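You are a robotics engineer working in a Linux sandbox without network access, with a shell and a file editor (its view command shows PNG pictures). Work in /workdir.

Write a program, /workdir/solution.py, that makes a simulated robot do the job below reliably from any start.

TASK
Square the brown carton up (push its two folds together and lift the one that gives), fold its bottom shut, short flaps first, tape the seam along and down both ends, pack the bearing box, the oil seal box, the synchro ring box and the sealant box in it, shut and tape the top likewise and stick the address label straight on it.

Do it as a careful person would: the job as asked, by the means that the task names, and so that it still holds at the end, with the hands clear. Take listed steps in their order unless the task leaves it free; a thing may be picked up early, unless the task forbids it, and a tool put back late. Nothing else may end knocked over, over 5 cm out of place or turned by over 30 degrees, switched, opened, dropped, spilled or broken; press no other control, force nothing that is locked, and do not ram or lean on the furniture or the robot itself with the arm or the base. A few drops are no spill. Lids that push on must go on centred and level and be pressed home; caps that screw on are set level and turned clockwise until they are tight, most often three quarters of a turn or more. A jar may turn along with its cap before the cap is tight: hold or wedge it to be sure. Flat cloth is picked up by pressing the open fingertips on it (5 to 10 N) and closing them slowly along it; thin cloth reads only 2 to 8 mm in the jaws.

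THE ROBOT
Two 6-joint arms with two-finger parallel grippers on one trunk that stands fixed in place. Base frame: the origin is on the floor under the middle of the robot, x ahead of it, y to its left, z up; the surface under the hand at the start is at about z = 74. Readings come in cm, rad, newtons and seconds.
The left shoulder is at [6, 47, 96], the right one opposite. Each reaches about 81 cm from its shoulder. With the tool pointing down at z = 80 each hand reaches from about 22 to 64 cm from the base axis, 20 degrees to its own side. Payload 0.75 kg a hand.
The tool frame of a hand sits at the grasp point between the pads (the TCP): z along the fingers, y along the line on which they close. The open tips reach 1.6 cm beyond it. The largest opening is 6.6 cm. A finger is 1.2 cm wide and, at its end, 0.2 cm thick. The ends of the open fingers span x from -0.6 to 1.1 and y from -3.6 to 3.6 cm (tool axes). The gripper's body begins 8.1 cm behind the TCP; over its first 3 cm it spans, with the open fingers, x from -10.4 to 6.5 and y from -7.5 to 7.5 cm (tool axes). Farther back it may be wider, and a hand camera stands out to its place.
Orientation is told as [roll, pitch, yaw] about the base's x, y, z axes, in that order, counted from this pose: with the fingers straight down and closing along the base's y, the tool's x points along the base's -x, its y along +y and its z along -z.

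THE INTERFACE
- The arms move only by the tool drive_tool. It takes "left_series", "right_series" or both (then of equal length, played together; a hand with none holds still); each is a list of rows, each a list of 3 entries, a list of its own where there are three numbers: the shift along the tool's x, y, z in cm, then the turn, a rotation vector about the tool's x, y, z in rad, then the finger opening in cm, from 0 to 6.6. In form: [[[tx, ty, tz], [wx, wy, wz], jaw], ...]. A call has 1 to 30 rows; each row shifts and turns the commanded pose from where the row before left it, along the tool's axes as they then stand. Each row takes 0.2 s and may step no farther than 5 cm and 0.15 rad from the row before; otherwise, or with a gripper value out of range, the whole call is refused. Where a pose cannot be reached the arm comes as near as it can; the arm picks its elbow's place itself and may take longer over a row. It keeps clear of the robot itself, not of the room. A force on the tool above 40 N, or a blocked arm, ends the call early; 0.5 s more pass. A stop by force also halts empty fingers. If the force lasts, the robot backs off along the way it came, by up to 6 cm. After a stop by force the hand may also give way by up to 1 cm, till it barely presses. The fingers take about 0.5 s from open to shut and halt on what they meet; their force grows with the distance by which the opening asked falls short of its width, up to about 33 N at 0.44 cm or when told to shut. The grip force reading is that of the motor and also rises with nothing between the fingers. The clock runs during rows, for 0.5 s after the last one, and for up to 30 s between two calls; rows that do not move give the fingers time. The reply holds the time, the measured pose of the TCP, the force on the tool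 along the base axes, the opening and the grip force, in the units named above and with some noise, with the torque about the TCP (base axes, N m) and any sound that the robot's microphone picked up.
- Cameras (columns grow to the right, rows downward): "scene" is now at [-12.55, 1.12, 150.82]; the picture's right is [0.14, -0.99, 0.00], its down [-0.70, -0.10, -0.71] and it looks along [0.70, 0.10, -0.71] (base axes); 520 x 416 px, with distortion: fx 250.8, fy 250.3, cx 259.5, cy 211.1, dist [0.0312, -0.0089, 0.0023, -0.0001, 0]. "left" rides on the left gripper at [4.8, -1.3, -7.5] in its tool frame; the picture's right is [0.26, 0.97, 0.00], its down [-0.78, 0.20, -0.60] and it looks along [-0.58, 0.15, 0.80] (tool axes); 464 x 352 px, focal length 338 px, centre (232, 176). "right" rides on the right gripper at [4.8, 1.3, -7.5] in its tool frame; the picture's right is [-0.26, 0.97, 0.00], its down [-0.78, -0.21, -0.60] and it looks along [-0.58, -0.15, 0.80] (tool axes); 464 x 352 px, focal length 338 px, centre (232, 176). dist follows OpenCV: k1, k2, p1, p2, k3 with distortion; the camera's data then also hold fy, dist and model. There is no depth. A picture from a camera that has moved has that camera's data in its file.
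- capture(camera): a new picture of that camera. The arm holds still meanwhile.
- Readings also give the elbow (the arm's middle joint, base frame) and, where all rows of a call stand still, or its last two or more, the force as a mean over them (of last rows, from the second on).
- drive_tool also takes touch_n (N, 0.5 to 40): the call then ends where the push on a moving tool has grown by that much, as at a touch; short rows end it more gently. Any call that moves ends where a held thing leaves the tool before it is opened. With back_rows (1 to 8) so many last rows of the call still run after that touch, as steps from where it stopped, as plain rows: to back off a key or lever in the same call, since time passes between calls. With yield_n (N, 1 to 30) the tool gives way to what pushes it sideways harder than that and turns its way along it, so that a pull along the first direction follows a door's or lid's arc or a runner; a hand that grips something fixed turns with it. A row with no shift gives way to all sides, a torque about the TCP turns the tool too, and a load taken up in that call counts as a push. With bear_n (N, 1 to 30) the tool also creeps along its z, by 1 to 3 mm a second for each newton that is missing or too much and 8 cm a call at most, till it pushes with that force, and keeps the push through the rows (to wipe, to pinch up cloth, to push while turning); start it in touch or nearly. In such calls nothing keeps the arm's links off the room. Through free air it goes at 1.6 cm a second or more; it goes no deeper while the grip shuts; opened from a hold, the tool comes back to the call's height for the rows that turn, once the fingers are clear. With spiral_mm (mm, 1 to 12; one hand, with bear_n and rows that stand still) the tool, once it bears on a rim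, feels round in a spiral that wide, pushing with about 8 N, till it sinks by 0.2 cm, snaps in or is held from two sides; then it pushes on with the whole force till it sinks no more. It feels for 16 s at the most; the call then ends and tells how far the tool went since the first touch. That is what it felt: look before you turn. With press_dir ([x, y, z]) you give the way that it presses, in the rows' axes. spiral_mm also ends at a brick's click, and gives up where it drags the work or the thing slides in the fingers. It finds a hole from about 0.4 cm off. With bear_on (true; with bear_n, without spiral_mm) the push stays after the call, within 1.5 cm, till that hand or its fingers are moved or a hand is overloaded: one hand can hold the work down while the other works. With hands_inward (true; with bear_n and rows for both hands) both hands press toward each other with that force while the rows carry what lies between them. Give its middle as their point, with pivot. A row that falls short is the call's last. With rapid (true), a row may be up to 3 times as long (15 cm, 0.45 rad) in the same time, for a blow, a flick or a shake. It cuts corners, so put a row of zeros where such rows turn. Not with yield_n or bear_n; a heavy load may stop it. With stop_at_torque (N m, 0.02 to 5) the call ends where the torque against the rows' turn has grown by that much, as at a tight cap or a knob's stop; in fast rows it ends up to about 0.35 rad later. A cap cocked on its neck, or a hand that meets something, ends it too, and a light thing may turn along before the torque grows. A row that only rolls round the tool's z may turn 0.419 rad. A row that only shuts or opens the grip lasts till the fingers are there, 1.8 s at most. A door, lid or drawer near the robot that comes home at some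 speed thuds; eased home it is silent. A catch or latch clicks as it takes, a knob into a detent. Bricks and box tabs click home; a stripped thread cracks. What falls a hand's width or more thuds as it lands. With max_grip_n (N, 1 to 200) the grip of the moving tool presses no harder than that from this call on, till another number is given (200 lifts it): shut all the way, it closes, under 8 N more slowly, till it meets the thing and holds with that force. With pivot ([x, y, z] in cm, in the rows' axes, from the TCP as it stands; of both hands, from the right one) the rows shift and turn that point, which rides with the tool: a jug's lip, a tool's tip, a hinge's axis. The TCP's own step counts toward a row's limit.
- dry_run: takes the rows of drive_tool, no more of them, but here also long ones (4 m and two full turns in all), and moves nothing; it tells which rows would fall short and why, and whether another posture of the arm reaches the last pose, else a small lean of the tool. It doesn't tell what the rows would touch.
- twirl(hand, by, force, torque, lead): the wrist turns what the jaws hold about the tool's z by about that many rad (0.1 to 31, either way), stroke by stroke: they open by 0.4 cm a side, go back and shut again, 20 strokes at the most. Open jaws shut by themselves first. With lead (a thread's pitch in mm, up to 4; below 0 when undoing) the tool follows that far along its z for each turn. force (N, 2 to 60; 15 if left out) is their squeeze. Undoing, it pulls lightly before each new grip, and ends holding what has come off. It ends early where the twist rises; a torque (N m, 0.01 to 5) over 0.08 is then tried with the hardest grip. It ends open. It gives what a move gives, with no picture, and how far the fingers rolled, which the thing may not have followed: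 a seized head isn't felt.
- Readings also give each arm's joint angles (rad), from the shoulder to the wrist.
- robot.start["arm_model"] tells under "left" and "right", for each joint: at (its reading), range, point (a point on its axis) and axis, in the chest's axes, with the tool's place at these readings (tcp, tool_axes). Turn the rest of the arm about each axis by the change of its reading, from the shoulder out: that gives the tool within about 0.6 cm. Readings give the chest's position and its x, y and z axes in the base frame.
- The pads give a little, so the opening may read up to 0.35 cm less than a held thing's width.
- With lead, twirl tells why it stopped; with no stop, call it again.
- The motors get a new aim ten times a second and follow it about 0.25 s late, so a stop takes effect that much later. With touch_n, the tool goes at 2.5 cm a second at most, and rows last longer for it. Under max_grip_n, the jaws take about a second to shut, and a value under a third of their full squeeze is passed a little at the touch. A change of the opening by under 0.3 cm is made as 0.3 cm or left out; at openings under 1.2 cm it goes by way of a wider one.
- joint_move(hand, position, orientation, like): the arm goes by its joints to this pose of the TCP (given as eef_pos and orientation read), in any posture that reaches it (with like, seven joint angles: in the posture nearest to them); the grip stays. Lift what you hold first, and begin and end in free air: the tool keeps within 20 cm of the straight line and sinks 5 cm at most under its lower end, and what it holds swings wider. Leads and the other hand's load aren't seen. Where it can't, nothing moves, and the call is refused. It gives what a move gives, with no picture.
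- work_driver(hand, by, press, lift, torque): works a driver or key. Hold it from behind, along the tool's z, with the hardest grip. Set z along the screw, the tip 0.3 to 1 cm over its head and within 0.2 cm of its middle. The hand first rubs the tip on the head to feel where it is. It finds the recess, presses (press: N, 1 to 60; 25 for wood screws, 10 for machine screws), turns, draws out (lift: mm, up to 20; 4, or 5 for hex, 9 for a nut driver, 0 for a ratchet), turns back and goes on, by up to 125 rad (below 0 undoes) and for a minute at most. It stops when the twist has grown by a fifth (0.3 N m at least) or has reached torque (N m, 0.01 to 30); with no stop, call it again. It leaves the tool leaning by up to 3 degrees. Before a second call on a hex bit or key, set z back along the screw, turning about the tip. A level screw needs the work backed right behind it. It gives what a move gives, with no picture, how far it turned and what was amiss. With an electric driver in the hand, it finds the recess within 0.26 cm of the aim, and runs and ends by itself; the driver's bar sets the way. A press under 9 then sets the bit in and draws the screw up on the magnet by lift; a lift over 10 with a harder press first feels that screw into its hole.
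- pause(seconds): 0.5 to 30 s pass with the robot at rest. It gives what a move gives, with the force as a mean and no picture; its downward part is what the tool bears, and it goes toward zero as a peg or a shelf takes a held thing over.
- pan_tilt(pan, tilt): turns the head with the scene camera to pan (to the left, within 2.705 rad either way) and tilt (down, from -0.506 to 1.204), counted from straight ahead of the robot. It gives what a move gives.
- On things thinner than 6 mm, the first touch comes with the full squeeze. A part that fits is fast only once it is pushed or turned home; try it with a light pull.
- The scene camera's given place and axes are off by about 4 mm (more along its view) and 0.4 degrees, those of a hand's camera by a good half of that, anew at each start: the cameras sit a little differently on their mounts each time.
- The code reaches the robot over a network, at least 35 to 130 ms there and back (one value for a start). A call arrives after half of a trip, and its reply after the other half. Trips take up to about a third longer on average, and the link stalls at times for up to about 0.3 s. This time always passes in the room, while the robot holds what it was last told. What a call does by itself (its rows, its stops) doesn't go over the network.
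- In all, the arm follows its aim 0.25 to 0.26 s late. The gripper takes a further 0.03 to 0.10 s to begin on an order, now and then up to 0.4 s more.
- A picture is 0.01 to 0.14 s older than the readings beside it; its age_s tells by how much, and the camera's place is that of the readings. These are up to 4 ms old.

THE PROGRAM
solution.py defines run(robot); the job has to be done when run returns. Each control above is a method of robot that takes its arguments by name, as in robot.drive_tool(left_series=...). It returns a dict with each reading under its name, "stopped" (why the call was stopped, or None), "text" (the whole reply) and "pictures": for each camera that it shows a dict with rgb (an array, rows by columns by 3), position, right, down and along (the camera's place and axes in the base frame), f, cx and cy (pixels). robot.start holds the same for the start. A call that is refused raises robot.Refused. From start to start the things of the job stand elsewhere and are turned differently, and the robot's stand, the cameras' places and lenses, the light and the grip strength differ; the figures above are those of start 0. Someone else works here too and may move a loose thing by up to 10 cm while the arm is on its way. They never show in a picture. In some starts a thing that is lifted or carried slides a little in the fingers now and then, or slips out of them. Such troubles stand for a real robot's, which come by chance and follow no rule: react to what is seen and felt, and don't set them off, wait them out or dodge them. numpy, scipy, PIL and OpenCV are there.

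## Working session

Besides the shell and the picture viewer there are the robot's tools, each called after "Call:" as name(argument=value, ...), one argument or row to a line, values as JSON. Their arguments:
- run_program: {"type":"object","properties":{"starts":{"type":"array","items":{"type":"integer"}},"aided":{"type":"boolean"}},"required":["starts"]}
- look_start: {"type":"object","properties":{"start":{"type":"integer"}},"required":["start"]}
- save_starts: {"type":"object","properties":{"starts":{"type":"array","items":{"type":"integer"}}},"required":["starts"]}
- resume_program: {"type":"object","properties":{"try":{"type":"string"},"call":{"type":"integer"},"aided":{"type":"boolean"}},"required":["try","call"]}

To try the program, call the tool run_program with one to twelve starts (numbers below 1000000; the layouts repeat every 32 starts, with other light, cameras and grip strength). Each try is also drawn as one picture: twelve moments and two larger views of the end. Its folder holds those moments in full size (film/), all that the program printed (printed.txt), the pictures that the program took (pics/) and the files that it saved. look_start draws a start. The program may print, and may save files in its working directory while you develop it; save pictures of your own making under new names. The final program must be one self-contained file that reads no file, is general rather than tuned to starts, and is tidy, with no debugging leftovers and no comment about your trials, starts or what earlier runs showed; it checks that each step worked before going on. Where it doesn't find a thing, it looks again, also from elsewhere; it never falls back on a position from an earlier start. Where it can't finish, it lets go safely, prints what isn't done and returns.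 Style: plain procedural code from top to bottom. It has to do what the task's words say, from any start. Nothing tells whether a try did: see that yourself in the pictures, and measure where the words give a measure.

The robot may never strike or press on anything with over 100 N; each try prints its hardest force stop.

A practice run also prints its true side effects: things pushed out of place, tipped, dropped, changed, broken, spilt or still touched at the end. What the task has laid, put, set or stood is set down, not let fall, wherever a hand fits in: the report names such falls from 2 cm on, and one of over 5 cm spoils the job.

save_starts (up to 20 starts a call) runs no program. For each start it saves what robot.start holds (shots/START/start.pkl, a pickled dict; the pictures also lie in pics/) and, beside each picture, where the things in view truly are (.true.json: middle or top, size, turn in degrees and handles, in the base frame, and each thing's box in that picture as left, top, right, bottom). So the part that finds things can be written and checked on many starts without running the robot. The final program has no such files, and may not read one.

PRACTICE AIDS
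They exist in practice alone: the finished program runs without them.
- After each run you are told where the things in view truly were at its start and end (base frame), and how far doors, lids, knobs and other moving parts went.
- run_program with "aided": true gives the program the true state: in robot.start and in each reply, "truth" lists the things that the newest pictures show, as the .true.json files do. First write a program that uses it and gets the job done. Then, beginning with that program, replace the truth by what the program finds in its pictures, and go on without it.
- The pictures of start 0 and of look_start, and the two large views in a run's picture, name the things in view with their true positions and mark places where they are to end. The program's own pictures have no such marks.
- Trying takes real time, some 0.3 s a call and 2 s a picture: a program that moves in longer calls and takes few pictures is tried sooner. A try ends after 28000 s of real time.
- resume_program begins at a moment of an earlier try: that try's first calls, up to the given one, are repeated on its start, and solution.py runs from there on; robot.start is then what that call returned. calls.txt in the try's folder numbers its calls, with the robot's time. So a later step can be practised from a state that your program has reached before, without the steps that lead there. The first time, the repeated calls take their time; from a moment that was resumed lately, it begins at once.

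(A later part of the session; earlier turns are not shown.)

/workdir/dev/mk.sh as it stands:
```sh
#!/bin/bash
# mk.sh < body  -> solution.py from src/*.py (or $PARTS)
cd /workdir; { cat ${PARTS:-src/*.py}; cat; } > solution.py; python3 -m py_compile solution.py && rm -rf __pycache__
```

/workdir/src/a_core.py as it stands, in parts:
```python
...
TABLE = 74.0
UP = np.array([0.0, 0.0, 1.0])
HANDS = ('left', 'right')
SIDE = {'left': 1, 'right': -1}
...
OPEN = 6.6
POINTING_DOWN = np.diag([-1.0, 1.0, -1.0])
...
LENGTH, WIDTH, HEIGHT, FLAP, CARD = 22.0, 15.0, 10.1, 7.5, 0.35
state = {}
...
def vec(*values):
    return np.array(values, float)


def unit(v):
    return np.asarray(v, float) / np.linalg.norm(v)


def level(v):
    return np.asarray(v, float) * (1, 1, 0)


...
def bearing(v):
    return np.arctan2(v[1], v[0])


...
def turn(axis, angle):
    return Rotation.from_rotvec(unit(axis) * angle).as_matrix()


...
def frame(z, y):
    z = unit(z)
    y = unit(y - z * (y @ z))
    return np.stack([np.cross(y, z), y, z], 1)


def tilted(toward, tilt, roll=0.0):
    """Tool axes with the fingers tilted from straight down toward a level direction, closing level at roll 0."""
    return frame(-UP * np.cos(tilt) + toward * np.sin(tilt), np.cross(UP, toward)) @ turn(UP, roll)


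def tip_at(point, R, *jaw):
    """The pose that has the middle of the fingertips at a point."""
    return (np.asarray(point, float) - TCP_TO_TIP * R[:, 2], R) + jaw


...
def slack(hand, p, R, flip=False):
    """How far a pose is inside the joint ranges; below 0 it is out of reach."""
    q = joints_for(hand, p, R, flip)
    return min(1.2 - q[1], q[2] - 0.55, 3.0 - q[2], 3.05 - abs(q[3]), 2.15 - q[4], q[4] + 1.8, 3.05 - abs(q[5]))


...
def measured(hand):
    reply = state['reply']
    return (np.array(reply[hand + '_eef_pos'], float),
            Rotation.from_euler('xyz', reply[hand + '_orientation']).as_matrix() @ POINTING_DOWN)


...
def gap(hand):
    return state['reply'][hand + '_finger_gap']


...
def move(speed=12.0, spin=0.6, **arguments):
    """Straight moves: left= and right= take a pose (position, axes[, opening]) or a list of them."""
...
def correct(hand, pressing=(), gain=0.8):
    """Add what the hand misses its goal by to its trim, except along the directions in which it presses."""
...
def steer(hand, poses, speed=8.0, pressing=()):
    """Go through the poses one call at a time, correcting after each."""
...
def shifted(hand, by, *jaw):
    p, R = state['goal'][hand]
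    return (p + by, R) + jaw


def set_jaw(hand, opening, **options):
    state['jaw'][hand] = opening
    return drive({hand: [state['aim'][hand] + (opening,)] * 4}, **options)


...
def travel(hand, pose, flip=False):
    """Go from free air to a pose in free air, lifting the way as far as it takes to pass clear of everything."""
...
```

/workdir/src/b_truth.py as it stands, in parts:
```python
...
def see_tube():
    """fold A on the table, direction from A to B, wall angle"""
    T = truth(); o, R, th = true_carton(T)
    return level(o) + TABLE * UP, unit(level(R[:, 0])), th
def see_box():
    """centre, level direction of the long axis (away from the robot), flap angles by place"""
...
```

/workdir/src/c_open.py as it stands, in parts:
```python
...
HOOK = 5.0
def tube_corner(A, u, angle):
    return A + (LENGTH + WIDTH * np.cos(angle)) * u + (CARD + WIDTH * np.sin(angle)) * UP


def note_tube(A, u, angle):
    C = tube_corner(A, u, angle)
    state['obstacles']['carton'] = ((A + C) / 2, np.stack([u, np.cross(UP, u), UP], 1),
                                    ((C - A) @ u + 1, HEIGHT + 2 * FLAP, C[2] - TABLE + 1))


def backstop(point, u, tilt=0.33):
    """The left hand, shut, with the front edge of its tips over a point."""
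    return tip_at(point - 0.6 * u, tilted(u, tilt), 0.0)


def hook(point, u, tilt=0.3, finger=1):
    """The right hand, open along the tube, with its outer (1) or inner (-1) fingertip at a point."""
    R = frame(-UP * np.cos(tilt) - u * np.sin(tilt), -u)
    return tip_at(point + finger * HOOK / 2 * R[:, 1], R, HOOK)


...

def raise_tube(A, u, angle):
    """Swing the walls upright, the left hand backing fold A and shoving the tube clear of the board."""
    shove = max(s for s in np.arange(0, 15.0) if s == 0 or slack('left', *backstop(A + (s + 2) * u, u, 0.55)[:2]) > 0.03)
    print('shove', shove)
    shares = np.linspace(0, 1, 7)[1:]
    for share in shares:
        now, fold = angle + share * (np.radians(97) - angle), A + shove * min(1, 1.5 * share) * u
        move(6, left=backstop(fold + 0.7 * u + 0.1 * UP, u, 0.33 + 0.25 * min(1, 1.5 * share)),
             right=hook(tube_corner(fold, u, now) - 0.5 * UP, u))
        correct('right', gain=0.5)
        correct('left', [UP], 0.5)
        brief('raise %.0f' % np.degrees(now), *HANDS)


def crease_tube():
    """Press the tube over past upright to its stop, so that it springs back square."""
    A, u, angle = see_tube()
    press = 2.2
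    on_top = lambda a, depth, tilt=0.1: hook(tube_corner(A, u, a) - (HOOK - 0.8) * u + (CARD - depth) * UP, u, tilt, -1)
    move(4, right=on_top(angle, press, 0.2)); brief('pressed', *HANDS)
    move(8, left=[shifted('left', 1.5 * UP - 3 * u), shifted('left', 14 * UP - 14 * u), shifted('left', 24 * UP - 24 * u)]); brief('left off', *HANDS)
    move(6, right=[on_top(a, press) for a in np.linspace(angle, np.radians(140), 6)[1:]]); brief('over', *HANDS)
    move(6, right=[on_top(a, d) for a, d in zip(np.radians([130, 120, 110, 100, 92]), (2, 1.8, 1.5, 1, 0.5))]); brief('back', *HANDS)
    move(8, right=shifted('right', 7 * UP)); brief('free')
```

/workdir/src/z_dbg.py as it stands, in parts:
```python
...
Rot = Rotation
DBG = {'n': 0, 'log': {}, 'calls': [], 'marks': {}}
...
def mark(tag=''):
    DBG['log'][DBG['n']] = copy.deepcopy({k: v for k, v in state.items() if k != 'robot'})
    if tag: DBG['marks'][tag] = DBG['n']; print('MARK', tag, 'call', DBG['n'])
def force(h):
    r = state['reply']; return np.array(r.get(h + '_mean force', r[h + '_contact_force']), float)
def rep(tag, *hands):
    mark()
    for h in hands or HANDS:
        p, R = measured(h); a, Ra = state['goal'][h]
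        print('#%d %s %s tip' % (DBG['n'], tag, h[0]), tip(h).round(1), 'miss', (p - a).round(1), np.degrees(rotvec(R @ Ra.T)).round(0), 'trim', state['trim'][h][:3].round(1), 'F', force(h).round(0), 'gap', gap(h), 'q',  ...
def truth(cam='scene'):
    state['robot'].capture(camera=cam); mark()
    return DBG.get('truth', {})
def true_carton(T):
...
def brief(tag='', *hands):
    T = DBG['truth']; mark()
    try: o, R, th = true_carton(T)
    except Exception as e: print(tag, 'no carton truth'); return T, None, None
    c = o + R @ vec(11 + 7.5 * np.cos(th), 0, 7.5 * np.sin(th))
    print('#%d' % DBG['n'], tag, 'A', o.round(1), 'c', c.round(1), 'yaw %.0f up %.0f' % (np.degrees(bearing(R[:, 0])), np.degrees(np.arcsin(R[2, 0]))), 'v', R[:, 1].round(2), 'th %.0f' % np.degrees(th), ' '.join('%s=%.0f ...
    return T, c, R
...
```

```bash
cd /workdir; python3 - <<'EOF'
s=open('src/c_open.py').read()
i=s.index('def raise_tube')
s=s[:i]+'''def raise_tube(A, u, angle):
    """Swing the walls past upright, the left hand backing fold A and shoving the tube clear of the board."""
    shove = max(s for s in np.arange(0, 13.0) if s == 0 or slack('left', *backstop(A + (s + 3) * u, u, 0.45)[:2]) > 0.03)
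    print('shove', shove)
    for degrees, squeeze, share in ((25, 4.5, 0), (40, 3, 0), (50, 2, 0.3), (55, 2, 0.7), (62, 1.5, 1), (76, 1.5, 1), (90, 1.5, 1), (103, 1.5, 1)):
        angle, fold = np.radians(degrees), A + shove * share * u
        high = np.clip((degrees - 40) / 15, 0, 1)
        on_wall = fold + 2.5 * high * (np.cos(angle) * u + np.sin(angle) * UP) + 0.6 * u
        move(6, left=backstop(on_wall, u, np.interp(degrees, (40, 55, 76), (0.33, 0.55, 0.85))),
             right=hook(tube_corner(fold, u, angle) - squeeze * u - 0.4 * UP, u))
        correct('right', [u], 0.5)
        correct('left', [] if high else [UP], 0.5)
        brief('raise %.0f' % degrees, *HANDS)


def crease_tube():
    """Press the tube over to its stop, so that it springs back square."""
    A, u, angle = see_tube()
    on_top = lambda a, depth, tilt=0.1: hook(tube_corner(A, u, a) - (HOOK + 0.3) * u + (CARD - depth) * UP, u, tilt, -1)
    move(4, right=on_top(angle + 0.1, 0.8, 0.2)); brief('pressed', *HANDS); print(force('right'))
    move(8, left=[shifted('left', 2 * UP - 4 * u), shifted('left', 14 * UP - 16 * u), shifted('left', 24 * UP - 24 * u)]); brief('left off', *HANDS)
    move(6, right=[on_top(a, 0.8) for a in np.linspace(angle + 0.1, np.radians(142), 5)[1:]]); brief('over', *HANDS); print(force('right'))
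    move(6, right=[on_top(a, d) for a, d in zip(np.radians([130, 120, 110, 100, 92]), (0.8, 0.6, 0.3, 0, -0.5))]); brief('back', *HANDS)
    move(8, right=shifted('right', 7 * UP)); brief('free')
'''
open('src/c_open.py','w').write(s)
EOF
dev/mk.sh <<'EOF'
FROM=(70,31)
def main(robot):
    A,u,angle=see_tube()
    raise_tube(A,u,angle); mark('raised')
    crease_tube(); mark('square')
EOF
```

```text
(no output)
```

Call:
resume_program(
  try="070_start15",
  call=31,
  aided=true,
)

```text
start 15: the program ran to its end; ended at 59 s after 15 calls; force stops 0; side effects: none; picture: runs/071_start15/film.png
truly, at the start (base frame, cm): brown carton middle [42.5, -2.5, 74.2], turned -90.0 degrees; bearing box middle [33.5, 17.7, 76.0], turned -86.0 degrees; brown carton inside top [38.0, -2.5, 81.8], turned -90.0 degrees; oil seal box middle [33.8, 27.3, 75.9], turned -95.0 degrees; synchro ring box middle [47.5, 17.7, 76.4], turned -93.0 degrees; sealant box middle [47.0, 27.3, 76.3], turned 2.0 degrees; address label middle [63.4, 18.0, 81.5], turned -90.0 degrees; order board middle [42.0, 22.5, 74.4], turned -90.0 degrees; brown carton left bottom flap middle [34.0, 1.0, 74.8], turned to 0.0 degrees (shut 90.0, open 0.0); brown carton front bottom flap middle [33.6, -2.5, 74.2], turned to 0.0 degrees (shut 90.0, open 0.0); brown carton back bottom flap middle [33.6, -17.5, 75.1], turned to 0.0 degrees (shut 90.0, open 0.0); brown carton left wall middle [42.5, 1.0, 74.8], turned to 2.0 degrees (shut 90.0, open 0.0); brown carton back wall middle [42.5, -17.5, 75.1], turned to 178.0 degrees (shut 90.0, open 0.0); brown carton left top flap middle [51.0, 1.0, 74.8], turned to 0.0 degrees (shut 90.0, open 0.0); label feeder middle [66.0,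 18.0, 77.7], turned -90.0 degrees; brown carton front top flap middle [51.4, -2.5, 74.2], turned to 0.0 degrees (shut 90.0, open 0.0)
truly, at the end (base frame, cm): brown carton middle [42.9, -19.9, 74.2], turned -90.0 degrees; bearing box middle [33.5, 17.7, 76.0], turned -86.0 degrees; oil seal box middle [33.8, 27.3, 75.9], turned -95.0 degrees; synchro ring box middle [47.5, 17.8, 76.4], turned -93.0 degrees; sealant box middle [47.0, 27.4, 76.3], turned 2.0 degrees; address label middle [63.4, 18.0, 81.5], turned -90.0 degrees; brown carton back wall middle [42.9, -20.0, 89.5], turned to 90.7 degrees (shut 90.0, open 0.0); brown carton back bottom flap middle [34.0, -20.0, 89.5], turned to 0.0 degrees (shut 90.0, open 0.0); brown carton back top flap middle [51.8, -20.1, 89.5], turned to 0.0 degrees (shut 90.0, open 0.0); brown carton right wall middle [42.8, -31.1, 81.9], turned to 89.3 degrees (shut 90.0, open 0.0); brown carton right bottom flap middle [34.3, -31.1, 81.8], turned to -0.0 degrees (shut 90.0, open 0.0); brown carton left wall middle [42.9, -8.8, 81.9], turned to 89.3 degrees (shut 90.0, open 0.0); brown carton left bottom flap middle [34.4, -8.7, 81.9], turned to -0.0 degrees (shut 90.0, open 0.0); brown carton left top flap middle [51.4, -8.8, 81.9], turned to -0.0 degrees (shut 90.0, open 0.0); brown carton front bottom flap middle [34.0, -19.8, 74.2], turned to 0.1 degrees (shut 90.0, open 0.0); red tape gun middle [45.0, -40.0, 76.9], turned 0.0 degrees
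truly, parts that move: brown carton left bottom flap turns from 90 (shut) to 0 (open) degrees: 0 at the start, 0 to 0 on the way, -0 at the end; brown carton front bottom flap turns from 90 (shut) to 0 (open) degrees: 0 at the start, 0 to 0.1 on the way, 0.1 at the end; brown carton back bottom flap turns from 90 (shut) to 0 (open) degrees: 0 at the start, 0 to 0 on the way, 0 at the end; brown carton left wall turns from 90 (shut) to 0 (open) degrees: 2 at the start, 2 to 114.6 on the way, 89.3 at the end; brown carton back wall turns from 90 (shut) to 0 (open) degrees: 178 at the start, 45 to 178 on the way, 90.7 at the end; brown carton left top flap turns from 90 (shut) to 0 (open) degrees: 0 at the start, 0 to 0 on the way, -0 at the end; brown carton front top flap turns from 90 (shut) to 0 (open) degrees: 0 at the start, 0 to 0 on the way, 0 at the end; brown carton back top flap turns from 90 (shut) to 0 (open) degrees: 0 at the start, 0 to 0 on the way, 0 at the end
shove 12.0
#33 raise 25 A [44.2 10.9 74.5] c [45.  -7.  77.3] yaw -88 up -0 v [1.   0.04 0.  ] th 22  l [44.3 10.9 73.8] r [ 45.8 -22.3  80.6]
#34 raise 40 A [44.3 10.9 74.5] c [44.3 -6.2 78.9] yaw -90 up -0 v [ 1.  0. -0.] th 37  l [44.3 10.9 73.8] r [ 44.4 -20.6  83.9]
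#35 raise 50 A [44.1  7.  75. ] c [44.1 -8.7 80.6] yaw -90 up -2 v [ 1. -0. -0.] th 54  l [44.   7.  74.1] r [ 43.9 -21.8  86.8]
#36 raise 55 A [45.1  1.7 76.3] c [ 44.6 -13.2  81.7] yaw -92 up -5 v [ 1.   -0.03  0.  ] th 63  l [44.9  1.7 75.4] r [ 44.  -25.7  87.7]
#37 raise 62 A [44.9 -2.3 76.8] c [ 44.5 -16.4  82.4] yaw -92 up -6 v [ 1.   -0.03 -0.  ] th 71  l [44.6 -2.4 75.7] r [ 43.9 -28.1  88.6]
#38 raise 76 A [43.4 -3.6 76.8] c [ 43.4 -15.1  83. ] yaw -90 up -6 v [ 1.  0. -0.] th 92  l [42.6 -3.8 75.4] r [ 43.3 -24.1  90. ]
#39 raise 90 A [42.6 -3.5 77. ] c [ 43.  -13.3  83.1] yaw -88 up -7 v [ 1.    0.03 -0.  ] th 106  l [41.7 -3.5 75.7] r [ 43.2 -20.5  89.8]
#40 raise 103 A [43.5 -3.9 74.4] c [ 43.3 -11.7  81.2] yaw -91 up 0 v [ 1.   -0.02  0.  ] th 115  l [42.5 -2.4 76. ] r [ 43.  -17.   88.7]
MARK raised call 40
#42 pressed A [43.5 -5.8 75.7] c [ 43.3 -12.   80.8] yaw -91 up -3 v [ 1.   -0.02 -0.  ] th 133  l [42.6 -2.3 76.1] r [ 43.2 -15.5  86.4]
[-8.5 -6.7  3.6]
#43 left off A [43.3 -5.8 74.4] c [ 43.2 -11.9  80. ] yaw -91 up -0 v [ 1.   -0.01 -0.  ] th 131  l [ 43.5  20.9 101.3] r [ 43.1 -15.3  86.2]
#44 over A [44.5 -3.3 74.3] c [44.3 -8.9 79.7] yaw -91 up 0 v [ 1.   -0.02  0.  ] th 135  l [ 43.5  20.9 101.4] r [ 44.3 -11.8  85.1]
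[-11.9 -14.2  25.7]
#45 back A [42.9 -9.7 74.4] c [ 42.8 -17.2  81.4] yaw -90 up 2 v [ 1. -0.  0.] th 115  l [ 43.5  20.9 101.5] r [ 42.8 -22.   89. ]
#46 free A [42.9 -8.9 74.3] c [ 42.9 -19.9  81.8] yaw -90 up 0 v [ 1. -0. -0.] th 89 
MARK square call 46
```

```bash
cd /workdir
sed -i "s/((25, 4.5, 0), (40, 3, 0), (50, 2, 0.3), (55, 2, 0.7), (62, 1.5, 1), (76, 1.5, 1), (90, 1.5, 1), (103, 1.5, 1))/((25, 4.5, 0), (40, 3, 0), (50, 1.5, 0.3), (55, 1, 0.7), (62, 0.5, 1), (76, 0.5, 1), (90, 0.5, 1), (100, 0.5, 1))/; s/shifted('left', 2 \* UP - 4 \* u), shifted('left', 14 \* UP - 16 \* u)/shifted('left', 3.5 * UP - 4 * u), shifted('left', 15 * UP - 16 * u)/" src/c_open.py
cat > src/d_flaps.py <<'EOF'


# ---------------------------------------------------------------- standing the carton up and turning it over
# A standing carton is given by its middle and by f, the level direction of its length, away from the robot.

def note_box(middle, f, size=(LENGTH + 1, WIDTH + 3, HEIGHT + 2 * FLAP)):
    state['obstacles']['carton'] = (middle, turn(UP, bearing(f)), size)


def work_place():
    """Where the carton stands for the job: between the board and the tape gun, where both hands reach it."""
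    ys = np.arange(-11.0, -34.0, -0.5)
    rim = np.array([(x, y, 0) for x in np.arange(-13, 14, 2) for y in (-8, 8)])
    room = np.full(len(ys), 4.0)
    for name in ('board', 'gun', 'feeder'):
        middle, axes, size = state['obstacles'][name]
        outside = np.abs((vec(41.5, 0, middle[2]) + rim + ys[:, None, None] * vec(0, 1, 0) - middle) @ axes) - np.asarray(size) / 2
        room = np.minimum(room, np.linalg.norm(np.maximum(outside, 0), axis=2).min(1))
    return vec(41.5, ys[room.argmax()], TABLE)


def stand_up(A, u):
    """Take the square tube by its upper bottom flap and stand it on its top flaps at the work place."""
    v = np.cross(UP, u)
    note_tube(A, u, np.pi / 2)
    reach = HEIGHT / 2 + FLAP
    tilt = 1.3
    R = tilted(v, tilt, -np.pi / 2)
    grip = vec(0, 0, WIDTH + 1.5 * CARD) - (2 * reach - 1.9) * v
    edge = A + LENGTH / 2 * u + reach * v
    travel('right', (edge + grip - 6.5 * R[:, 2], R, 5.0))
    steer('right', [(edge + grip - d * R[:, 2], R) for d in (4.5, 0)])
    set_jaw('right', 0); rep('pinch', 'right')
    place, route = state['place'], []
    for share in np.linspace(0, 1, 7)[1:]:
        pivot = edge + share * (place - (WIDTH / 2 + CARD) * v - edge) + 1.5 * min(1, 2 * share) * UP
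        route.append((pivot + turn(-u, share * np.pi / 2) @ grip, tilted(v, tilt * (1 - share), -np.pi / 2)))
    p, R = route[-1]
    for angle in np.linspace(0, -np.pi / 2 - bearing(v), 5)[1:]:
        route.append((place + turn(UP, angle) @ (p - place), turn(UP, angle) @ R))
    move(10, right=route); brief('up', 'right')
    correct('right')
    steer('right', [shifted('right', -0.8 * UP), shifted('right', -1.7 * UP)], 4); brief('down', 'right')
    set_jaw('right', 4.0)
    move(right=shifted('right', 7 * UP))


# ---------------------------------------------------------------- folding the flaps

def on_long_flap(hand, middle, f, degrees, press, along, lead=2.2, radius=FLAP):
    """Shut fingers lying over a long flap's edge (or, with no lead, on its face) at a fold angle."""
    out, angle = SIDE[hand] * np.cross(UP, f), np.radians(degrees)
    R = tilted(-out, 1.1)
    edge = (middle + along * f + (WIDTH / 2 - radius * np.sin(angle) + CARD * np.cos(angle)) * out
            + (HEIGHT / 2 + radius * np.cos(angle) + CARD * np.sin(angle) - press) * UP)
    return tip_at(edge + lead * (R[:, 2] - 0.3 * R[:, 0]) - 0.6 * R[:, 0], R, 0.0)


def crease_short_flaps(middle, f, depth):
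    """Push each short flap far in, so that it springs back only part of the way."""
    for end in (-1, 1):
        hinge = middle + end * LENGTH / 2 * f + (HEIGHT / 2 - CARD) * UP
        R = tilted(end * f, 0.45, end * np.pi / 2)
        at = lambda inward, up: tip_at(hinge - end * inward * f + up * UP, R, 0.0)
        if end < 0:
            travel('right', at(-2, 11.5))
        steer('right', [at(-2, 11), at(-2, 8.5)], 12)
        move(8, right=[at(*p) for p in ((-1.8, 6.6), (0, 6), (1.5, 5.2), (3, 4.2), (4.5, 2.5), (4.9, 0), (4.9, -depth))])
        brief('deep', 'right')
        move(right=at(4.9, 11))


def tuck_short_flaps(middle, f, start):
    """Hold both short flaps down with the open right hand while the left folds its long flap over them."""
    R = tilted(f, 0.62, np.pi / 2)
    top = middle + HEIGHT / 2 * UP
    holding = lambda up, far: tip_at(top + far * f - 3 * np.cross(UP, f) + up * UP - 3.45 * R[:, 1], R, OPEN)
    left = lambda degrees, press: on_long_flap('left', middle, f, degrees, press, 6.5)
    travel('right', holding(12, 5.7))
    travel('left', left(start, -5))
    steer('right', [holding(8, 5.7), holding(5, 5.7)])
    steer('left', [left(start, -3), left(start, -1.5)])
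    move(5, right=holding(-1.8, 5)); brief('hold', *HANDS)
    move(5, left=[left(start, 1.5)] + [left(a, 2) for a in np.linspace(start, 50, 5)[1:]]); brief('left', *HANDS)
    move(8, right=holding(14, 5)); brief('out', *HANDS)
    move(5, left=[left(a, 2) for a in (65, 80, 90)]); brief('down', *HANDS)
    move(8, left=[left(70, 0), left(55, -2), left(45, -5)])


def close_long_flaps(middle, f, start):
    """Fold the right long flap, then the left one, whose finger ends holding both."""
    left = lambda degrees, press: on_long_flap('left', middle, f, degrees, press, -4)
    right = lambda degrees, press, *face: on_long_flap('right', middle, f, degrees, press, 4, *face)
    travel('right', right(start, -5))
    steer('left', [left(42, -4), left(42, -2)])
    steer('right', [right(start, -3), right(start, -1.5)])
    move(5, left=[left(42, 1), left(50, 2)], right=[right(start, 0), right(start, 1.5)])
    move(5, right=[right(a, 2) for a in np.linspace(start, 90, 7)[1:]]); brief('right', *HANDS)
    move(8, right=[right(70, 0), right(55, -2), right(50, -4.5), right(47, -4, 0, 5.7)]); brief('hop', *HANDS)
    move(5, right=[right(a, press, 0, 5.7) for a, press in ((47, 0.5), (60, 1.2), (75, 1.5), (90, 1.5))]); brief('face', *HANDS)
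    move(5, left=[left(a, press) for a, press in ((60, 2), (75, 2.5), (90, 4))]); brief('both', *HANDS)
    move(8, right=right(90, -8, 0, 5))
EOF
dev/mk.sh <<'EOF'
FROM=(71,46)
def main(robot):
    state['place']=work_place(); print(state['place'])
    A,u,angle=see_tube(); stand_up(A,u); mark('stood')
    c,f,fl=see_box(); note_box(c,f); brief('stood')
    crease_short_flaps(c,f,5); mark('creased')
    c,f,fl=see_box(); brief('creased')
    tuck_short_flaps(c,f,0); mark('tucked')
    c,f,fl=see_box(); brief('tucked')
    close_long_flaps(c,f,0); brief('held'); mark('held')
EOF
```

```text
(no output)
```

Call:
resume_program(
  try="071_start15",
  call=46,
  aided=true,
)

```text
start 15: the program ran to its end; ended at 150 s after 53 calls; force stops 0; side effects: sp carton is still touched; sp carton back bottom is still touched; sp carton front bottom is still touched; picture: runs/072_start15/film.png
truly, at the start (base frame, cm): brown carton middle [42.5, -2.5, 74.2], turned -90.0 degrees; bearing box middle [33.5, 17.7, 76.0], turned -86.0 degrees; brown carton inside top [38.0, -2.5, 81.8], turned -90.0 degrees; oil seal box middle [33.8, 27.3, 75.9], turned -95.0 degrees; synchro ring box middle [47.5, 17.7, 76.4], turned -93.0 degrees; sealant box middle [47.0, 27.3, 76.3], turned 2.0 degrees; address label middle [63.4, 18.0, 81.5], turned -90.0 degrees; order board middle [42.0, 22.5, 74.4], turned -90.0 degrees; brown carton left bottom flap middle [34.0, 1.0, 74.8], turned to 0.0 degrees (shut 90.0, open 0.0); brown carton front bottom flap middle [33.6, -2.5, 74.2], turned to 0.0 degrees (shut 90.0, open 0.0); brown carton back bottom flap middle [33.6, -17.5, 75.1], turned to 0.0 degrees (shut 90.0, open 0.0); brown carton left wall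 middle [42.5, 1.0, 74.8], turned to 2.0 degrees (shut 90.0, open 0.0); brown carton back wall middle [42.5, -17.5, 75.1], turned to 178.0 degrees (shut 90.0, open 0.0); brown carton left top flap middle [51.0, 1.0, 74.8], turned to 0.0 degrees (shut 90.0, open 0.0); label feeder middle [66.0, 18.0, 77.7], turned -90.0 degrees; brown carton front top flap middle [51.4, -2.5, 74.2], turned to 0.0 degrees (shut 90.0, open 0.0)
truly, at the end (base frame, cm): brown carton middle [39.0, -4.2, 86.6], turned 176.0 degrees; bearing box middle [33.5, 17.7, 76.0], turned -86.0 degrees; oil seal box middle [33.8, 27.3, 75.9], turned -95.0 degrees; synchro ring box middle [47.5, 17.8, 76.4], turned -93.0 degrees; sealant box middle [47.0, 27.4, 76.3], turned 2.0 degrees; address label middle [63.4, 18.0, 81.5], turned -90.0 degrees; brown carton back bottom flap middle [38.1, -15.7, 92.3], turned to 81.7 degrees (shut 90.0, open 0.0); brown carton right bottom flap middle [31.1, -11.4, 91.4], turned to 89.3 degrees (shut 90.0, open 0.0); brown carton front bottom flap middle [38.8, -7.9, 92.3], turned to 80.8 degrees (shut 90.0, open 0.0); brown carton left bottom flap middle [45.8, -12.3, 91.4], turned to 89.2 degrees (shut 90.0, open 0.0); brown carton back wall middle [37.8, -19.5, 86.6], turned to 90.8 degrees (shut 90.0, open 0.0); brown carton right wall middle [27.3, -11.1, 86.6], turned to 89.2 degrees (shut 90.0, open 0.0); brown carton left wall middle [49.6, -12.6, 86.6], turned to 89.2 degrees (shut 90.0, open 0.0); brown carton back top flap middle [37.8, -19.3, 77.8], turned to 2.6 degrees (shut 90.0, open 0.0); brown carton right top flap middle [27.3, -11.1, 78.1], turned to -0.0 degrees (shut 90.0, open 0.0); brown carton front top flap middle [39.0, -4.1, 77.8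], turned to -1.4 degrees (shut 90.0, open 0.0)
truly, parts that move: brown carton left bottom flap turns from 90 (shut) to 0 (open) degrees: 0 at the start, 0 to 137.3 on the way, 89.2 at the end; brown carton front bottom flap turns from 90 (shut) to 0 (open) degrees: 0 at the start, 0 to 90.1 on the way, 80.8 at the end; brown carton back bottom flap turns from 90 (shut) to 0 (open) degrees: 0 at the start, -7.5 to 90.3 on the way, 81.7 at the end; brown carton left wall turns from 90 (shut) to 0 (open) degrees: 2 at the start, 2 to 135.1 on the way, 89.2 at the end; brown carton back wall turns from 90 (shut) to 0 (open) degrees: 178 at the start, 45 to 178 on the way, 90.8 at the end; brown carton left top flap turns from 90 (shut) to 0 (open) degrees: 0 at the start, 0 to 0 on the way, -0 at the end; brown carton front top flap turns from 90 (shut) to 0 (open) degrees: 0 at the start, -9.3 to 6.1 on the way, -1.4 at the end; brown carton right bottom flap turns from 90 (shut) to 0 (open) degrees: -0 at the start, -0 to 113.2 on the way, 89.3 at the end
0.1 0.1 0.4] [ 1. -1.  0.] trim [0.2 0.3 0.2] F [-2. -4.  8.] gap 0.32 q [ 1.3  0.3  2.4 -1.7  1.2  1.1]
#54 up A [53.4 -3.5 86.7] c [ 42.4 -11.2  87.2] yaw -179 up 2 v [-0.03 -0.03 -1.  ] th 88 backB=-2 r [ 41.8 -18.5  95.8]
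#56 down A [53.3 -3.7 86.7] c [ 42.2 -11.4  86.9] yaw -179 up 0 v [-0.   -0.03 -1.  ] th 88 backB=-2 r [ 41.4 -18.6  95.5]
MARK stood call 58
#59 stood A [53.3 -4.  86.6] c [ 42.2 -11.6  86.6] yaw -179 up 0 v [-0.  0. -1.] th 88 
#65 deep A [53.4 -3.9 86.6] c [ 42.3 -11.5  86.6] yaw -179 up 0 v [-0.  0. -1.] th 88 backB=-3 frontT=2 rightB=113 r [ 36.6 -11.6  88.7]
#69 deep A [50.8 -4.  86.6] c [ 39.8 -11.9  86.6] yaw -178 up -0 v [ 0.  0. -1.] th 88 frontT=2 leftB=137 rightB=58 r [ 48.7 -11.6  89.6]
MARK creased call 70
#71 creased A [51.4 -4.2 86.6] c [ 40.3 -12.   86.6] yaw -178 up -0 v [ 0. -0. -1.] th 88 leftB=70 rightB=58
#80 hold A [50.1 -4.2 86.7] c [ 39.  -11.8  86.6] yaw -179 up -0 v [ 0.  0. -1.] th 88 leftB=75 rightB=87 l [ 46.6  -6.5 100.5] r [ 43.5 -14.2  90.6]
#81 left A [50.3 -6.4 86.6] c [ 39.1 -13.5  86.5] yaw 178 up 0 v [ 0.    0.01 -1.  ] th 90 backT=14 frontB=29 frontT=-9 leftB=94 rightB=94 l [ 46.9 -12.5  97.6] r [ 43.7 -15.1  89.3]
#82 out A [50.3 -5.1 86.6] c [ 38.7 -12.2  86.6] yaw 178 up -0 v [ 0.  0. -1.] th 87 frontB=43 leftB=89 rightB=84 l [ 46.7 -12.6  96.7] r [ 42.6 -14.8 102.1]
#83 down A [50.3 -4.4 86.6] c [ 38.8 -11.5  86.6] yaw 178 up -0 v [ 0. -0. -1.] th 87 frontB=90 frontT=6 leftB=90 rightB=90 l [ 46.8 -14.4  91.1] r [ 42.6 -14.8 102.1]
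MARK tucked call 84
#85 tucked A [50.4 -4.5 86.6] c [ 38.8 -11.6  86.6] yaw 178 up -0 v [ 0.  0. -1.] th 87 frontB=44 leftB=89 rightB=84
#95 right A [50.1 -4.3 86.6] c [ 38.6 -11.1  86.6] yaw 177 up -0 v [ 0.  0. -1.] th 90 backB=90 frontB=45 frontT=4 leftB=92 rightB=90 l [ 34.5 -12.   96.4] r [42.9 -9.  91.4]
#96 hop A [50.  -4.6 86.6] c [ 38.4 -11.4  86.6] yaw 176 up 0 v [-0.  0. -1.] th 89 backB=45 frontB=45 frontT=2 leftB=87 rightB=87 l [ 34.3 -12.1  96.4] r [ 43.  -15.   99.2]
#97 face A [50.1 -4.7 86.6] c [ 38.5 -11.4  86.6] yaw 176 up -0 v [ 0. -0. -1.] th 89 backB=90 frontB=45 leftB=90 rightB=90 l [ 34.4 -12.1  96.4] r [ 43.1 -13.3  91.9]
#98 both A [50.  -5.  86.6] c [ 38.4 -11.8  86.6] yaw 176 up -0 v [ 0.  0. -1.] th 89 backB=90 backT=2 frontB=81 leftB=90 rightB=90 l [ 34.2 -14.5  92.4] r [ 43.1 -13.3  91.9]
#99 held A [50.  -5.1 86.6] c [ 38.4 -11.9  86.6] yaw 176 up 0 v [-0. -0. -1.] th 89 backB=82 backT=3 frontB=81 leftB=89 rightB=89
MARK held call 99
```

```bash
cd /workdir; head -c 1500 runs/072_start15/printed.txt
```

```text
[ 41.5 -11.   74. ]
#52 pinch r tip [ 33.9 -19.7  89.5] miss [0.1 0.1 0.4] [ 1. -1.  0.] trim [0.2 0.3 0.2] F [-2. -4.  8.] gap 0.32 q [ 1.3  0.3  2.4 -1.7  1.2  1.1]
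#54 up A [53.4 -3.5 86.7] c [ 42.4 -11.2  87.2] yaw -179 up 2 v [-0.03 -0.03 -1.  ] th 88 backB=-2 r [ 41.8 -18.5  95.8]
#56 down A [53.3 -3.7 86.7] c [ 42.2 -11.4  86.9] yaw -179 up 0 v [-0.   -0.03 -1.  ] th 88 backB=-2 r [ 41.4 -18.6  95.5]
MARK stood call 58
#59 stood A [53.3 -4.  86.6] c [ 42.2 -11.6  86.6] yaw -179 up 0 v [-0.  0. -1.] th 88 
#65 deep A [53.4 -3.9 86.6] c [ 42.3 -11.5  86.6] yaw -179 up 0 v [-0.  0. -1.] th 88 backB=-3 frontT=2 rightB=113 r [ 36.6 -11.6  88.7]
#69 deep A [50.8 -4.  86.6] c [ 39.8 -11.9  86.6] yaw -178 up -0 v [ 0.  0. -1.] th 88 frontT=2 leftB=137 rightB=58 r [ 48.7 -11.6  89.6]
MARK creased call 70
#71 creased A [51.4 -4.2 86.6] c [ 40.3 -12.   86.6] yaw -178 up -0 v [ 0. -0. -1.] th 88 leftB=70 rightB=58
#80 hold A [50.1 -4.2 86.7] c [ 39.  -11.8  86.6] yaw -179 up -0 v [ 0.  0. -1.] th 88 leftB=75 rightB=87 l [ 46.6  -6.5 100.5] r [ 43.5 -14.2  90.6]
#81 left A [50.3 -6.4 86.6] c [ 39.1 -13.5  86.5] yaw 178 up 0 v [ 0.    0.01 -1.  ] th 90 backT=14 frontB=29 frontT=-9 leftB=94 rightB=94 l [ 46.9 -12.5  97.6] r [ 43.7 -15.1  89.3]
#82 out A [50.3 -5.1 86.6] c [ 38.7 -12.2  86.6] yaw 178 up -0 v [ 0.  0. -1.] th 87 frontB=43 leftB=89 rightB=84 l [ 46.7 -12.6  96.7] r [ 42.6 -14.8 102.1]
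#83 down A [50.3 -4.4 86.6] c [ 38.8 -11.5  86.6] yaw 178 up -0 v [ 0. -0. -1.] th 87 
```

```bash
cd /workdir; python3 - <<'EOF'
s=open('src/d_flaps.py').read()
s=s.replace("(1.5, 5.2), (3, 4.2), (4.5, 2.5), (4.9, 0), (4.9, -depth))","(1.5, 5.2), (3, 3.9), (4.1, 1.8), (4.3, 0), (4, -1.8), (3.4, -3.6))").replace("def crease_short_flaps(middle, f, depth)","def crease_short_flaps(middle, f)").replace("at(4.9, 11)","at(4.3, 11)")
s=s.replace("    move(5, right=holding(-1.8, 5)); brief('hold', *HANDS)\n","    steer('right', [holding(1.5, 5.4), holding(-0.3, 5.2), holding(-0.3, 5.2)], 5); brief('hold', *HANDS)\n")
s=s.replace("    move(8, right=holding(14, 5)); brief","    move(8, right=holding(16, 5)); brief")
s=s.replace("    move(8, right=right(90, -8, 0, 5))\n","    move(8, right=right(90, -8, 0, 5))\n    steer('left', [left(90, 0.3)] * 3, 5)\n")
s=s.replace("41.5","42.5")
open('src/d_flaps.py','w').write(s)
EOF
cat >> src/b_truth.py <<'EOF'
def gun_in_hand():
    t = DBG['truth']['red tape gun']; p, R = measured('right')
    return R.T @ (vec(*t['centre']) - p), R.T @ (vec(*t['handles'][0]) - p)
def see_gun_in_hand():
    truth('right'); truth()
    c, h = gun_in_hand(); Y = vec(0, 1, 0)
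    X = unit((c - h) * vec(1, 0, 1)); G = np.stack([X, Y, np.cross(X, Y)], 1)
    o = c + G @ vec(14.15, -5.05, 0)
    print('grip', G.T @ -o, 'tau', np.degrees(np.arcsin(X[2])).round())
    return G.T @ -o, G.T
def tape_st(tag, top, f):
    T = DBG['truth']; B = np.stack([f, np.cross(UP, f), UP]); p, R = measured('right'); Gm = R @ state['grip'][1].T
    true = ''
    if 'red tape gun' in T:
        t = T['red tape gun']; d = vec(*t['centre']) - vec(*t['handles'][0])
        G = Rot.align_vectors([d, Gm[:, 1]], [vec(9.3, 1.75, 0), vec(0, 1, 0)], weights=[1, 10])[0].as_matrix()
        true = (B @ (vec(*t['centre']) + G @ vec(14.15, -5.05, 0) - top)).round(1)
    o, Rc, th = true_carton(T); mark()
    print('#%d' % DBG['n'], tag, 'nom', (B @ (p - Gm @ state['grip'][0] - top)).round(1), 'true', true, 'trim', state['trim']['right'][:3].round(1), 'gap', gap('right'), 'box', (B @ (o + Rc @ vec(11, 0, 7.5) - top))[:2].round(1), [round(t['now']) for k, t in T.items() if 'flap' in k and t['now'] > 30 and ('front' in k or 'back' in k)])
EOF
cat > src/e_tape.py <<'EOF'


# ---------------------------------------------------------------- taping
# The gun's frame has its origin in the roller, x from the handle toward the roller and z along the roller.
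# state['grip'] is the right hand's pose in that frame.

GRIP_ON_HANDLE = (vec(-18.4, 3.3, -0.7), POINTING_DOWN)
ROLLER_RADIUS, GUN_HALF_WIDTH = 1.2, 2.9


def with_gun(roller, G, *jaw):
    return (roller + G @ state['grip'][0], G @ state['grip'][1]) + jaw


def gun_tipped(degrees, lift=0.0):
    """The hand's pose with the gun at its place, tipped up on its roller end by so much."""
    roller, G = state['gun']
    angle = np.radians(degrees)
    H = G @ turn((0, 1, 0), angle) @ turn((1, 0, 0), angle)
    rest = 1.3 * np.sqrt(1 - H[2, 2] ** 2) - GUN_HALF_WIDTH + lift
    return with_gun(roller + rest * UP + GUN_HALF_WIDTH * H[:, 2], H)


def gun_over(middle, f, along, up, lean=10, aside=0.0):
    """The hand's pose with the roller so far along and over the seam, and the gun leaning toward the robot."""
    angle = np.radians(lean)
    x, y = f * np.sin(angle) - UP * np.cos(angle), f * np.cos(angle) + UP * np.sin(angle)
    roller = middle + along * f + (HEIGHT / 2 + CARD + up) * UP + aside * np.cross(UP, f)
    return with_gun(roller, np.stack([x, y, np.cross(x, y)], 1))


def take_gun(middle, f):
    state['grip'] = GRIP_ON_HANDLE
    travel('right', gun_tipped(0, 11) + (5.5,))
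    steer('right', [gun_tipped(0, lift) for lift in (5, 4, 1.5, 0)])
    set_jaw('right', 0)
    steer('right', [gun_tipped(degrees) for degrees in (12, 24, 36, 48)])
    beyond = gun_over(middle, f, 15, 5)
    move(10, right=[gun_tipped(62, 5), with_gun(level(state['gun'][0]) * 0.7 + level(middle + 15 * f) * 0.3 + 92 * UP, beyond[1] @ state['grip'][1].T), beyond])
    correct('right')
    state['grip'] = see_gun_in_hand()


def put_gun_back(middle, f):
    G = gun_over(middle, f, 0, 0, 25)[1] @ state['grip'][1].T
    move(10, right=[gun_over(middle, f, -15, 4, 40, -15), with_gun(level(state['gun'][0]) + vec(-14, 5, 88), G), gun_tipped(48, 5)])
    state['grip'] = GRIP_ON_HANDLE
    correct('right')
    steer('right', [gun_tipped(48, 2)] + [gun_tipped(degrees, 0.3) for degrees in (48, 36, 24, 12, 0)])
    set_jaw('right', 5.5)
    move(right=shifted('right', 12 * UP))


def lay_tape(middle, f):
    """Roll tape up the far wall, along the seam and down the near wall, while the left hand holds the carton."""
    at = lambda *place: gun_over(middle, f, *place)
    roll = lambda *places: steer('right', [at(*place) for place in places], 5)
    st = lambda tag: tape_st(tag, middle + 5.4 * UP, f)
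    roll((14.5, 2), (14.5, -2), (14.5, -4), (14.5, -5), (14.5, -5)); st('beside')
    roll((13.2, -5), (12, -5), (11, -5)); st('wall')
    roll((11, -4), (11, -3), (11, -2), (11, -1), (11, 0)); st('up')
    roll((11, 0.6), (10.3, 0.9, 12), (9.3, 0.8, 14), (8.3, 0.6, 16)); st('over')
    roll((7, 0.4, 18), (5.5, 0.3, 20), (4, 0.2, 22), (2.5, 0.2, 22), (1, 0.2, 22)); st('top')
    n = np.cross(UP, f)
    beside = lambda up: tip_at(middle - 3 * f + 5.8 * n + (HEIGHT / 2 + CARD + up) * UP, tilted(-n, 1.2))
    move(6, left=[shifted('left', 6 * UP), beside(7), beside(0)])
    steer('left', [beside(0)], 5); st('left on'); rep('', 'left')
    roll((-1, 0.2, 22), (-3, 0.2, 22), (-5, 0.2, 22), (-7, 0.2, 22), (-9, 0.2, 22), (-11, 0.4, 22)); st('top')
    roll((-13, 1, 24), (-15, 1.2, 28), (-16, 0.5, 36)); st('past')
    roll((-16, -1, 45), (-16, -2.5, 55), (-16, -2.5, 55)); st('lean')
    roll((-14, -2.5, 55), (-12.8, -2.5, 55), (-11.6, -2.5, 55)); st('wall')
    roll((-11.4, -3.5, 55), (-11.4, -4.5, 55), (-11.4, -5.5, 55), (-11.4, -6.5, 55)); st('down'); truth()
    roll((-11.8, -6.5, 45), (-12.2, -6.5, 35), (-12.5, -6.5, 28)); st('cut'); truth()
    roll((-15, -6, 35), (-17, -5, 40, -4), (-17, -3, 40, -12)); st('away'); truth()
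EOF
dev/mk.sh <<'EOF'
FROM=(72,58)
def main(robot):
    c,f,fl=see_box(); note_box(c,f); brief('stood')
    crease_short_flaps(c,f); mark('creased')
    c,f,fl=see_box(); brief('creased')
    tuck_short_flaps(c,f,0); mark('tucked')
    c,f,fl=see_box(); brief('tucked')
    close_long_flaps(c,f,0); brief('held','left'); mark('held')
    c,f,fl=see_box(); note_box(c-3.5*UP,f,(23,17,18.5))
    take_gun(c,f); mark('hover')
    lay_tape(c,f); mark('taped')
    move(left=shifted('left',10*UP))
    put_gun_back(c,f); mark('back'); print(truth().get('red tape gun'))
EOF
```

```text
(no output)
```

Call:
resume_program(
  try="072_start15",
  call=58,
  aided=true,
)

```text
start 15: the program ran to its end; ended at 242 s after 116 calls; force stops 5, the hardest at 40 N; side effects: sp carton back is still touched; sp carton is still touched; sp carton left bottom is still touched; sp carton front bottom is still touched; picture: runs/073_start15/film.png
truly, at the start (base frame, cm): brown carton middle [42.5, -2.5, 74.2], turned -90.0 degrees; bearing box middle [33.5, 17.7, 76.0], turned -86.0 degrees; brown carton inside top [38.0, -2.5, 81.8], turned -90.0 degrees; oil seal box middle [33.8, 27.3, 75.9], turned -95.0 degrees; synchro ring box middle [47.5, 17.7, 76.4], turned -93.0 degrees; sealant box middle [47.0, 27.3, 76.3], turned 2.0 degrees; address label middle [63.4, 18.0, 81.5], turned -90.0 degrees; order board middle [42.0, 22.5, 74.4], turned -90.0 degrees; brown carton left bottom flap middle [34.0, 1.0, 74.8], turned to 0.0 degrees (shut 90.0, open 0.0); brown carton front bottom flap middle [33.6, -2.5, 74.2], turned to 0.0 degrees (shut 90.0, open 0.0); brown carton back bottom flap middle [33.6, -17.5, 75.1], turned to 0.0 degrees (shut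 90.0, open 0.0); brown carton left wall middle [42.5, 1.0, 74.8], turned to 2.0 degrees (shut 90.0, open 0.0); brown carton back wall middle [42.5, -17.5, 75.1], turned to 178.0 degrees (shut 90.0, open 0.0); brown carton left top flap middle [51.0, 1.0, 74.8], turned to 0.0 degrees (shut 90.0, open 0.0); label feeder middle [66.0, 18.0, 77.7], turned -90.0 degrees; brown carton front top flap middle [51.4, -2.5, 74.2], turned to 0.0 degrees (shut 90.0, open 0.0)
truly, at the end (base frame, cm): brown carton middle [53.3, -35.4, 103.1], turned 159.0 degrees; bearing box middle [33.5, 17.7, 76.0], turned -86.0 degrees; oil seal box middle [33.8, 27.3, 75.9], turned -95.0 degrees; synchro ring box middle [47.5, 17.8, 76.4], turned -93.0 degrees; sealant box middle [47.0, 27.4, 76.3], turned 2.0 degrees; address label middle [63.4, 18.0, 81.5], turned -90.0 degrees; brown carton back wall middle [49.2, -42.9, 90.4], turned to 92.7 degrees (shut 90.0, open 0.0); brown carton right wall middle [40.8, -35.1, 97.1], turned to 87.2 degrees (shut 90.0, open 0.0); brown carton back bottom flap middle [46.6, -49.9, 95.2], turned to -0.7 degrees (shut 90.0, open 0.0); brown carton right bottom flap middle [38.4, -41.7, 101.8], turned to 0.4 degrees (shut 90.0, open 0.0); brown carton right top flap middle [43.2, -28.4, 92.5], turned to -1.3 degrees (shut 90.0, open 0.0); brown carton back top flap middle [51.7, -35.9, 85.5], turned to 0.5 degrees (shut 90.0, open 0.0); brown carton front bottom flap middle [50.9, -41.9, 108.7], turned to -12.2 degrees (shut 90.0, open 0.0); brown carton left wall middle [61.6, -43.2, 96.4], turned to 87.2 degrees (shut 90.0, open 0.0); brown carton front top flap middle [55.9, -28.2, 98.7], turned to -8.0 degrees (shut 90.0, open 0.0); brown carton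 left top flap middle [64.1, -36.6, 91.7], turned to -1.3 degrees (shut 90.0, open 0.0)
truly, parts that move: brown carton left bottom flap turns from 90 (shut) to 0 (open) degrees: 0 at the start, 0 to 114.2 on the way, 108.7 at the end; brown carton front bottom flap turns from 90 (shut) to 0 (open) degrees: 0 at the start, -16.3 to 4 on the way, -12.2 at the end; brown carton back bottom flap turns from 90 (shut) to 0 (open) degrees: 0 at the start, -7.5 to 3.2 on the way, -0.7 at the end; brown carton left wall turns from 90 (shut) to 0 (open) degrees: 2 at the start, 2 to 92.9 on the way, 87.2 at the end; brown carton back wall turns from 90 (shut) to 0 (open) degrees: 178 at the start, 87 to 178 on the way, 92.7 at the end; brown carton left top flap turns from 90 (shut) to 0 (open) degrees: 0 at the start, -1.3 to 0 on the way, -1.3 at the end; brown carton front top flap turns from 90 (shut) to 0 (open) degrees: 0 at the start, -18.1 to 4.3 on the way, -8 at the end; brown carton back top flap turns from 90 (shut) to 0 (open) degrees: 0 at the start, -9.3 to 18.8 on the way, 0.5 at the end
 true [11.   0.3  1.4] trim [-1.   1.3 -0. ] gap 2.2 box [-0.1  0.1] []
#144 top nom [ 1.4 -0.   0.4] true [6.7 0.3 2.3] trim [-1.1  1.2 -0.5] gap 2.56 box [-2.2 -0.2] []
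#146 left on nom [0.1 0.2 0.2] true [5.5 0.8 2. ] trim [-1.1  1.2 -0.5] gap 2.56 box [-5.2  0.6] []
#146  l tip [ 31.5 -10.1  98.6] miss [-0.5 -1.2  6.5] [-6. -3. -1.] trim [ 0.4  0.9 -5. ] F [-4.  1. 32.] gap 0.0 q [-0.9  0.5  1.5 -1.7  0.8  2.1]
#152 top nom [-10.5  -0.1   0.4] true [-9.9  0.3  0.2] trim [-0.1  0.4  0.3] gap 2.16 box [-5.2  0.4] []
#155 OUT OF REACH ['right hand out of reach, approached as far as the arm can: row 2 (row 2: joint 4 at its end (1 is at the shoulder); short by 1.1 cm and 0.035 rad)']
#155 past nom [-15.2  -0.    0.8] true [-14.1   0.3   0.7] trim [0. 0. 0.] gap 2.16 box [-5.2  0.2] []
#156 OUT OF REACH ['right hand out of reach, approached as far as the arm can: row 1 (row 1: joint 4 at its end (1 is at the shoulder); short by 0.7 cm and 0.017 rad)']
#156 lean nom [-15.3   0.1   0.9] true [-14.2   0.2   0.7] trim [0. 0. 0.] gap 2.16 box [-5.2  0.1] []
#157 OUT OF REACH ['right hand out of reach, approached as far as the arm can: row 1 (row 1: joint 4 at its end (1 is at the shoulder); short by 0.6 cm and 0.017 rad)']
#157 wall nom [-15.    0.1   0.8] true [-14.    0.3   0.7] trim [0. 0. 0.] gap 2.16 box [-5.2  0. ] []
#158 OUT OF REACH ['right hand out of reach, approached as far as the arm can: row 2 (row 2: joint 4 at its end (1 is at the shoulder); short by 1.0 cm and 0.035 rad)']
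#158 down nom [-14.4   0.2   0.3] true [-13.2   0.4   0.2] trim [0. 0. 0.] gap 2.16 box [-5.2 -0.1] []
#160 OUT OF REACH ['right hand out of reach, approached as far as the arm can: row 4 (row 4: joint 4 at its end (1 is at the shoulder); short by 1.0 cm and 0.017 rad)']
#160 cut nom [-13.4   0.4  -2. ] true [-12.    0.6  -2. ] trim [0. 0. 0.] gap 2.16 box [-5.2 -0.2] []
#162 OUT OF REACH ['right hand out of reach, approached as far as the arm can: row 2 (row 2: joint 4 at its end (1 is at the shoulder); short by 1.1 cm and 0.017 rad)']
#162 away nom [-13.3   0.3  -2.9] true [-11.8   0.5  -2.9] trim [0. 0. 0.] gap 2.16 box [-5.1 -0.3] []
MARK taped call 163
#165 OUT OF REACH ['right hand out of reach, approached as far as the arm can: row 3 (row 3: joint 4 at its end (1 is at the shoulder); short by 1.8 cm and 0.017 rad)']
#171 STOP drive_tool stopped in row 3 (right hand): the arm was blocked (hand on something outside); the commanded pose is now the 
MARK back call 173
None
```

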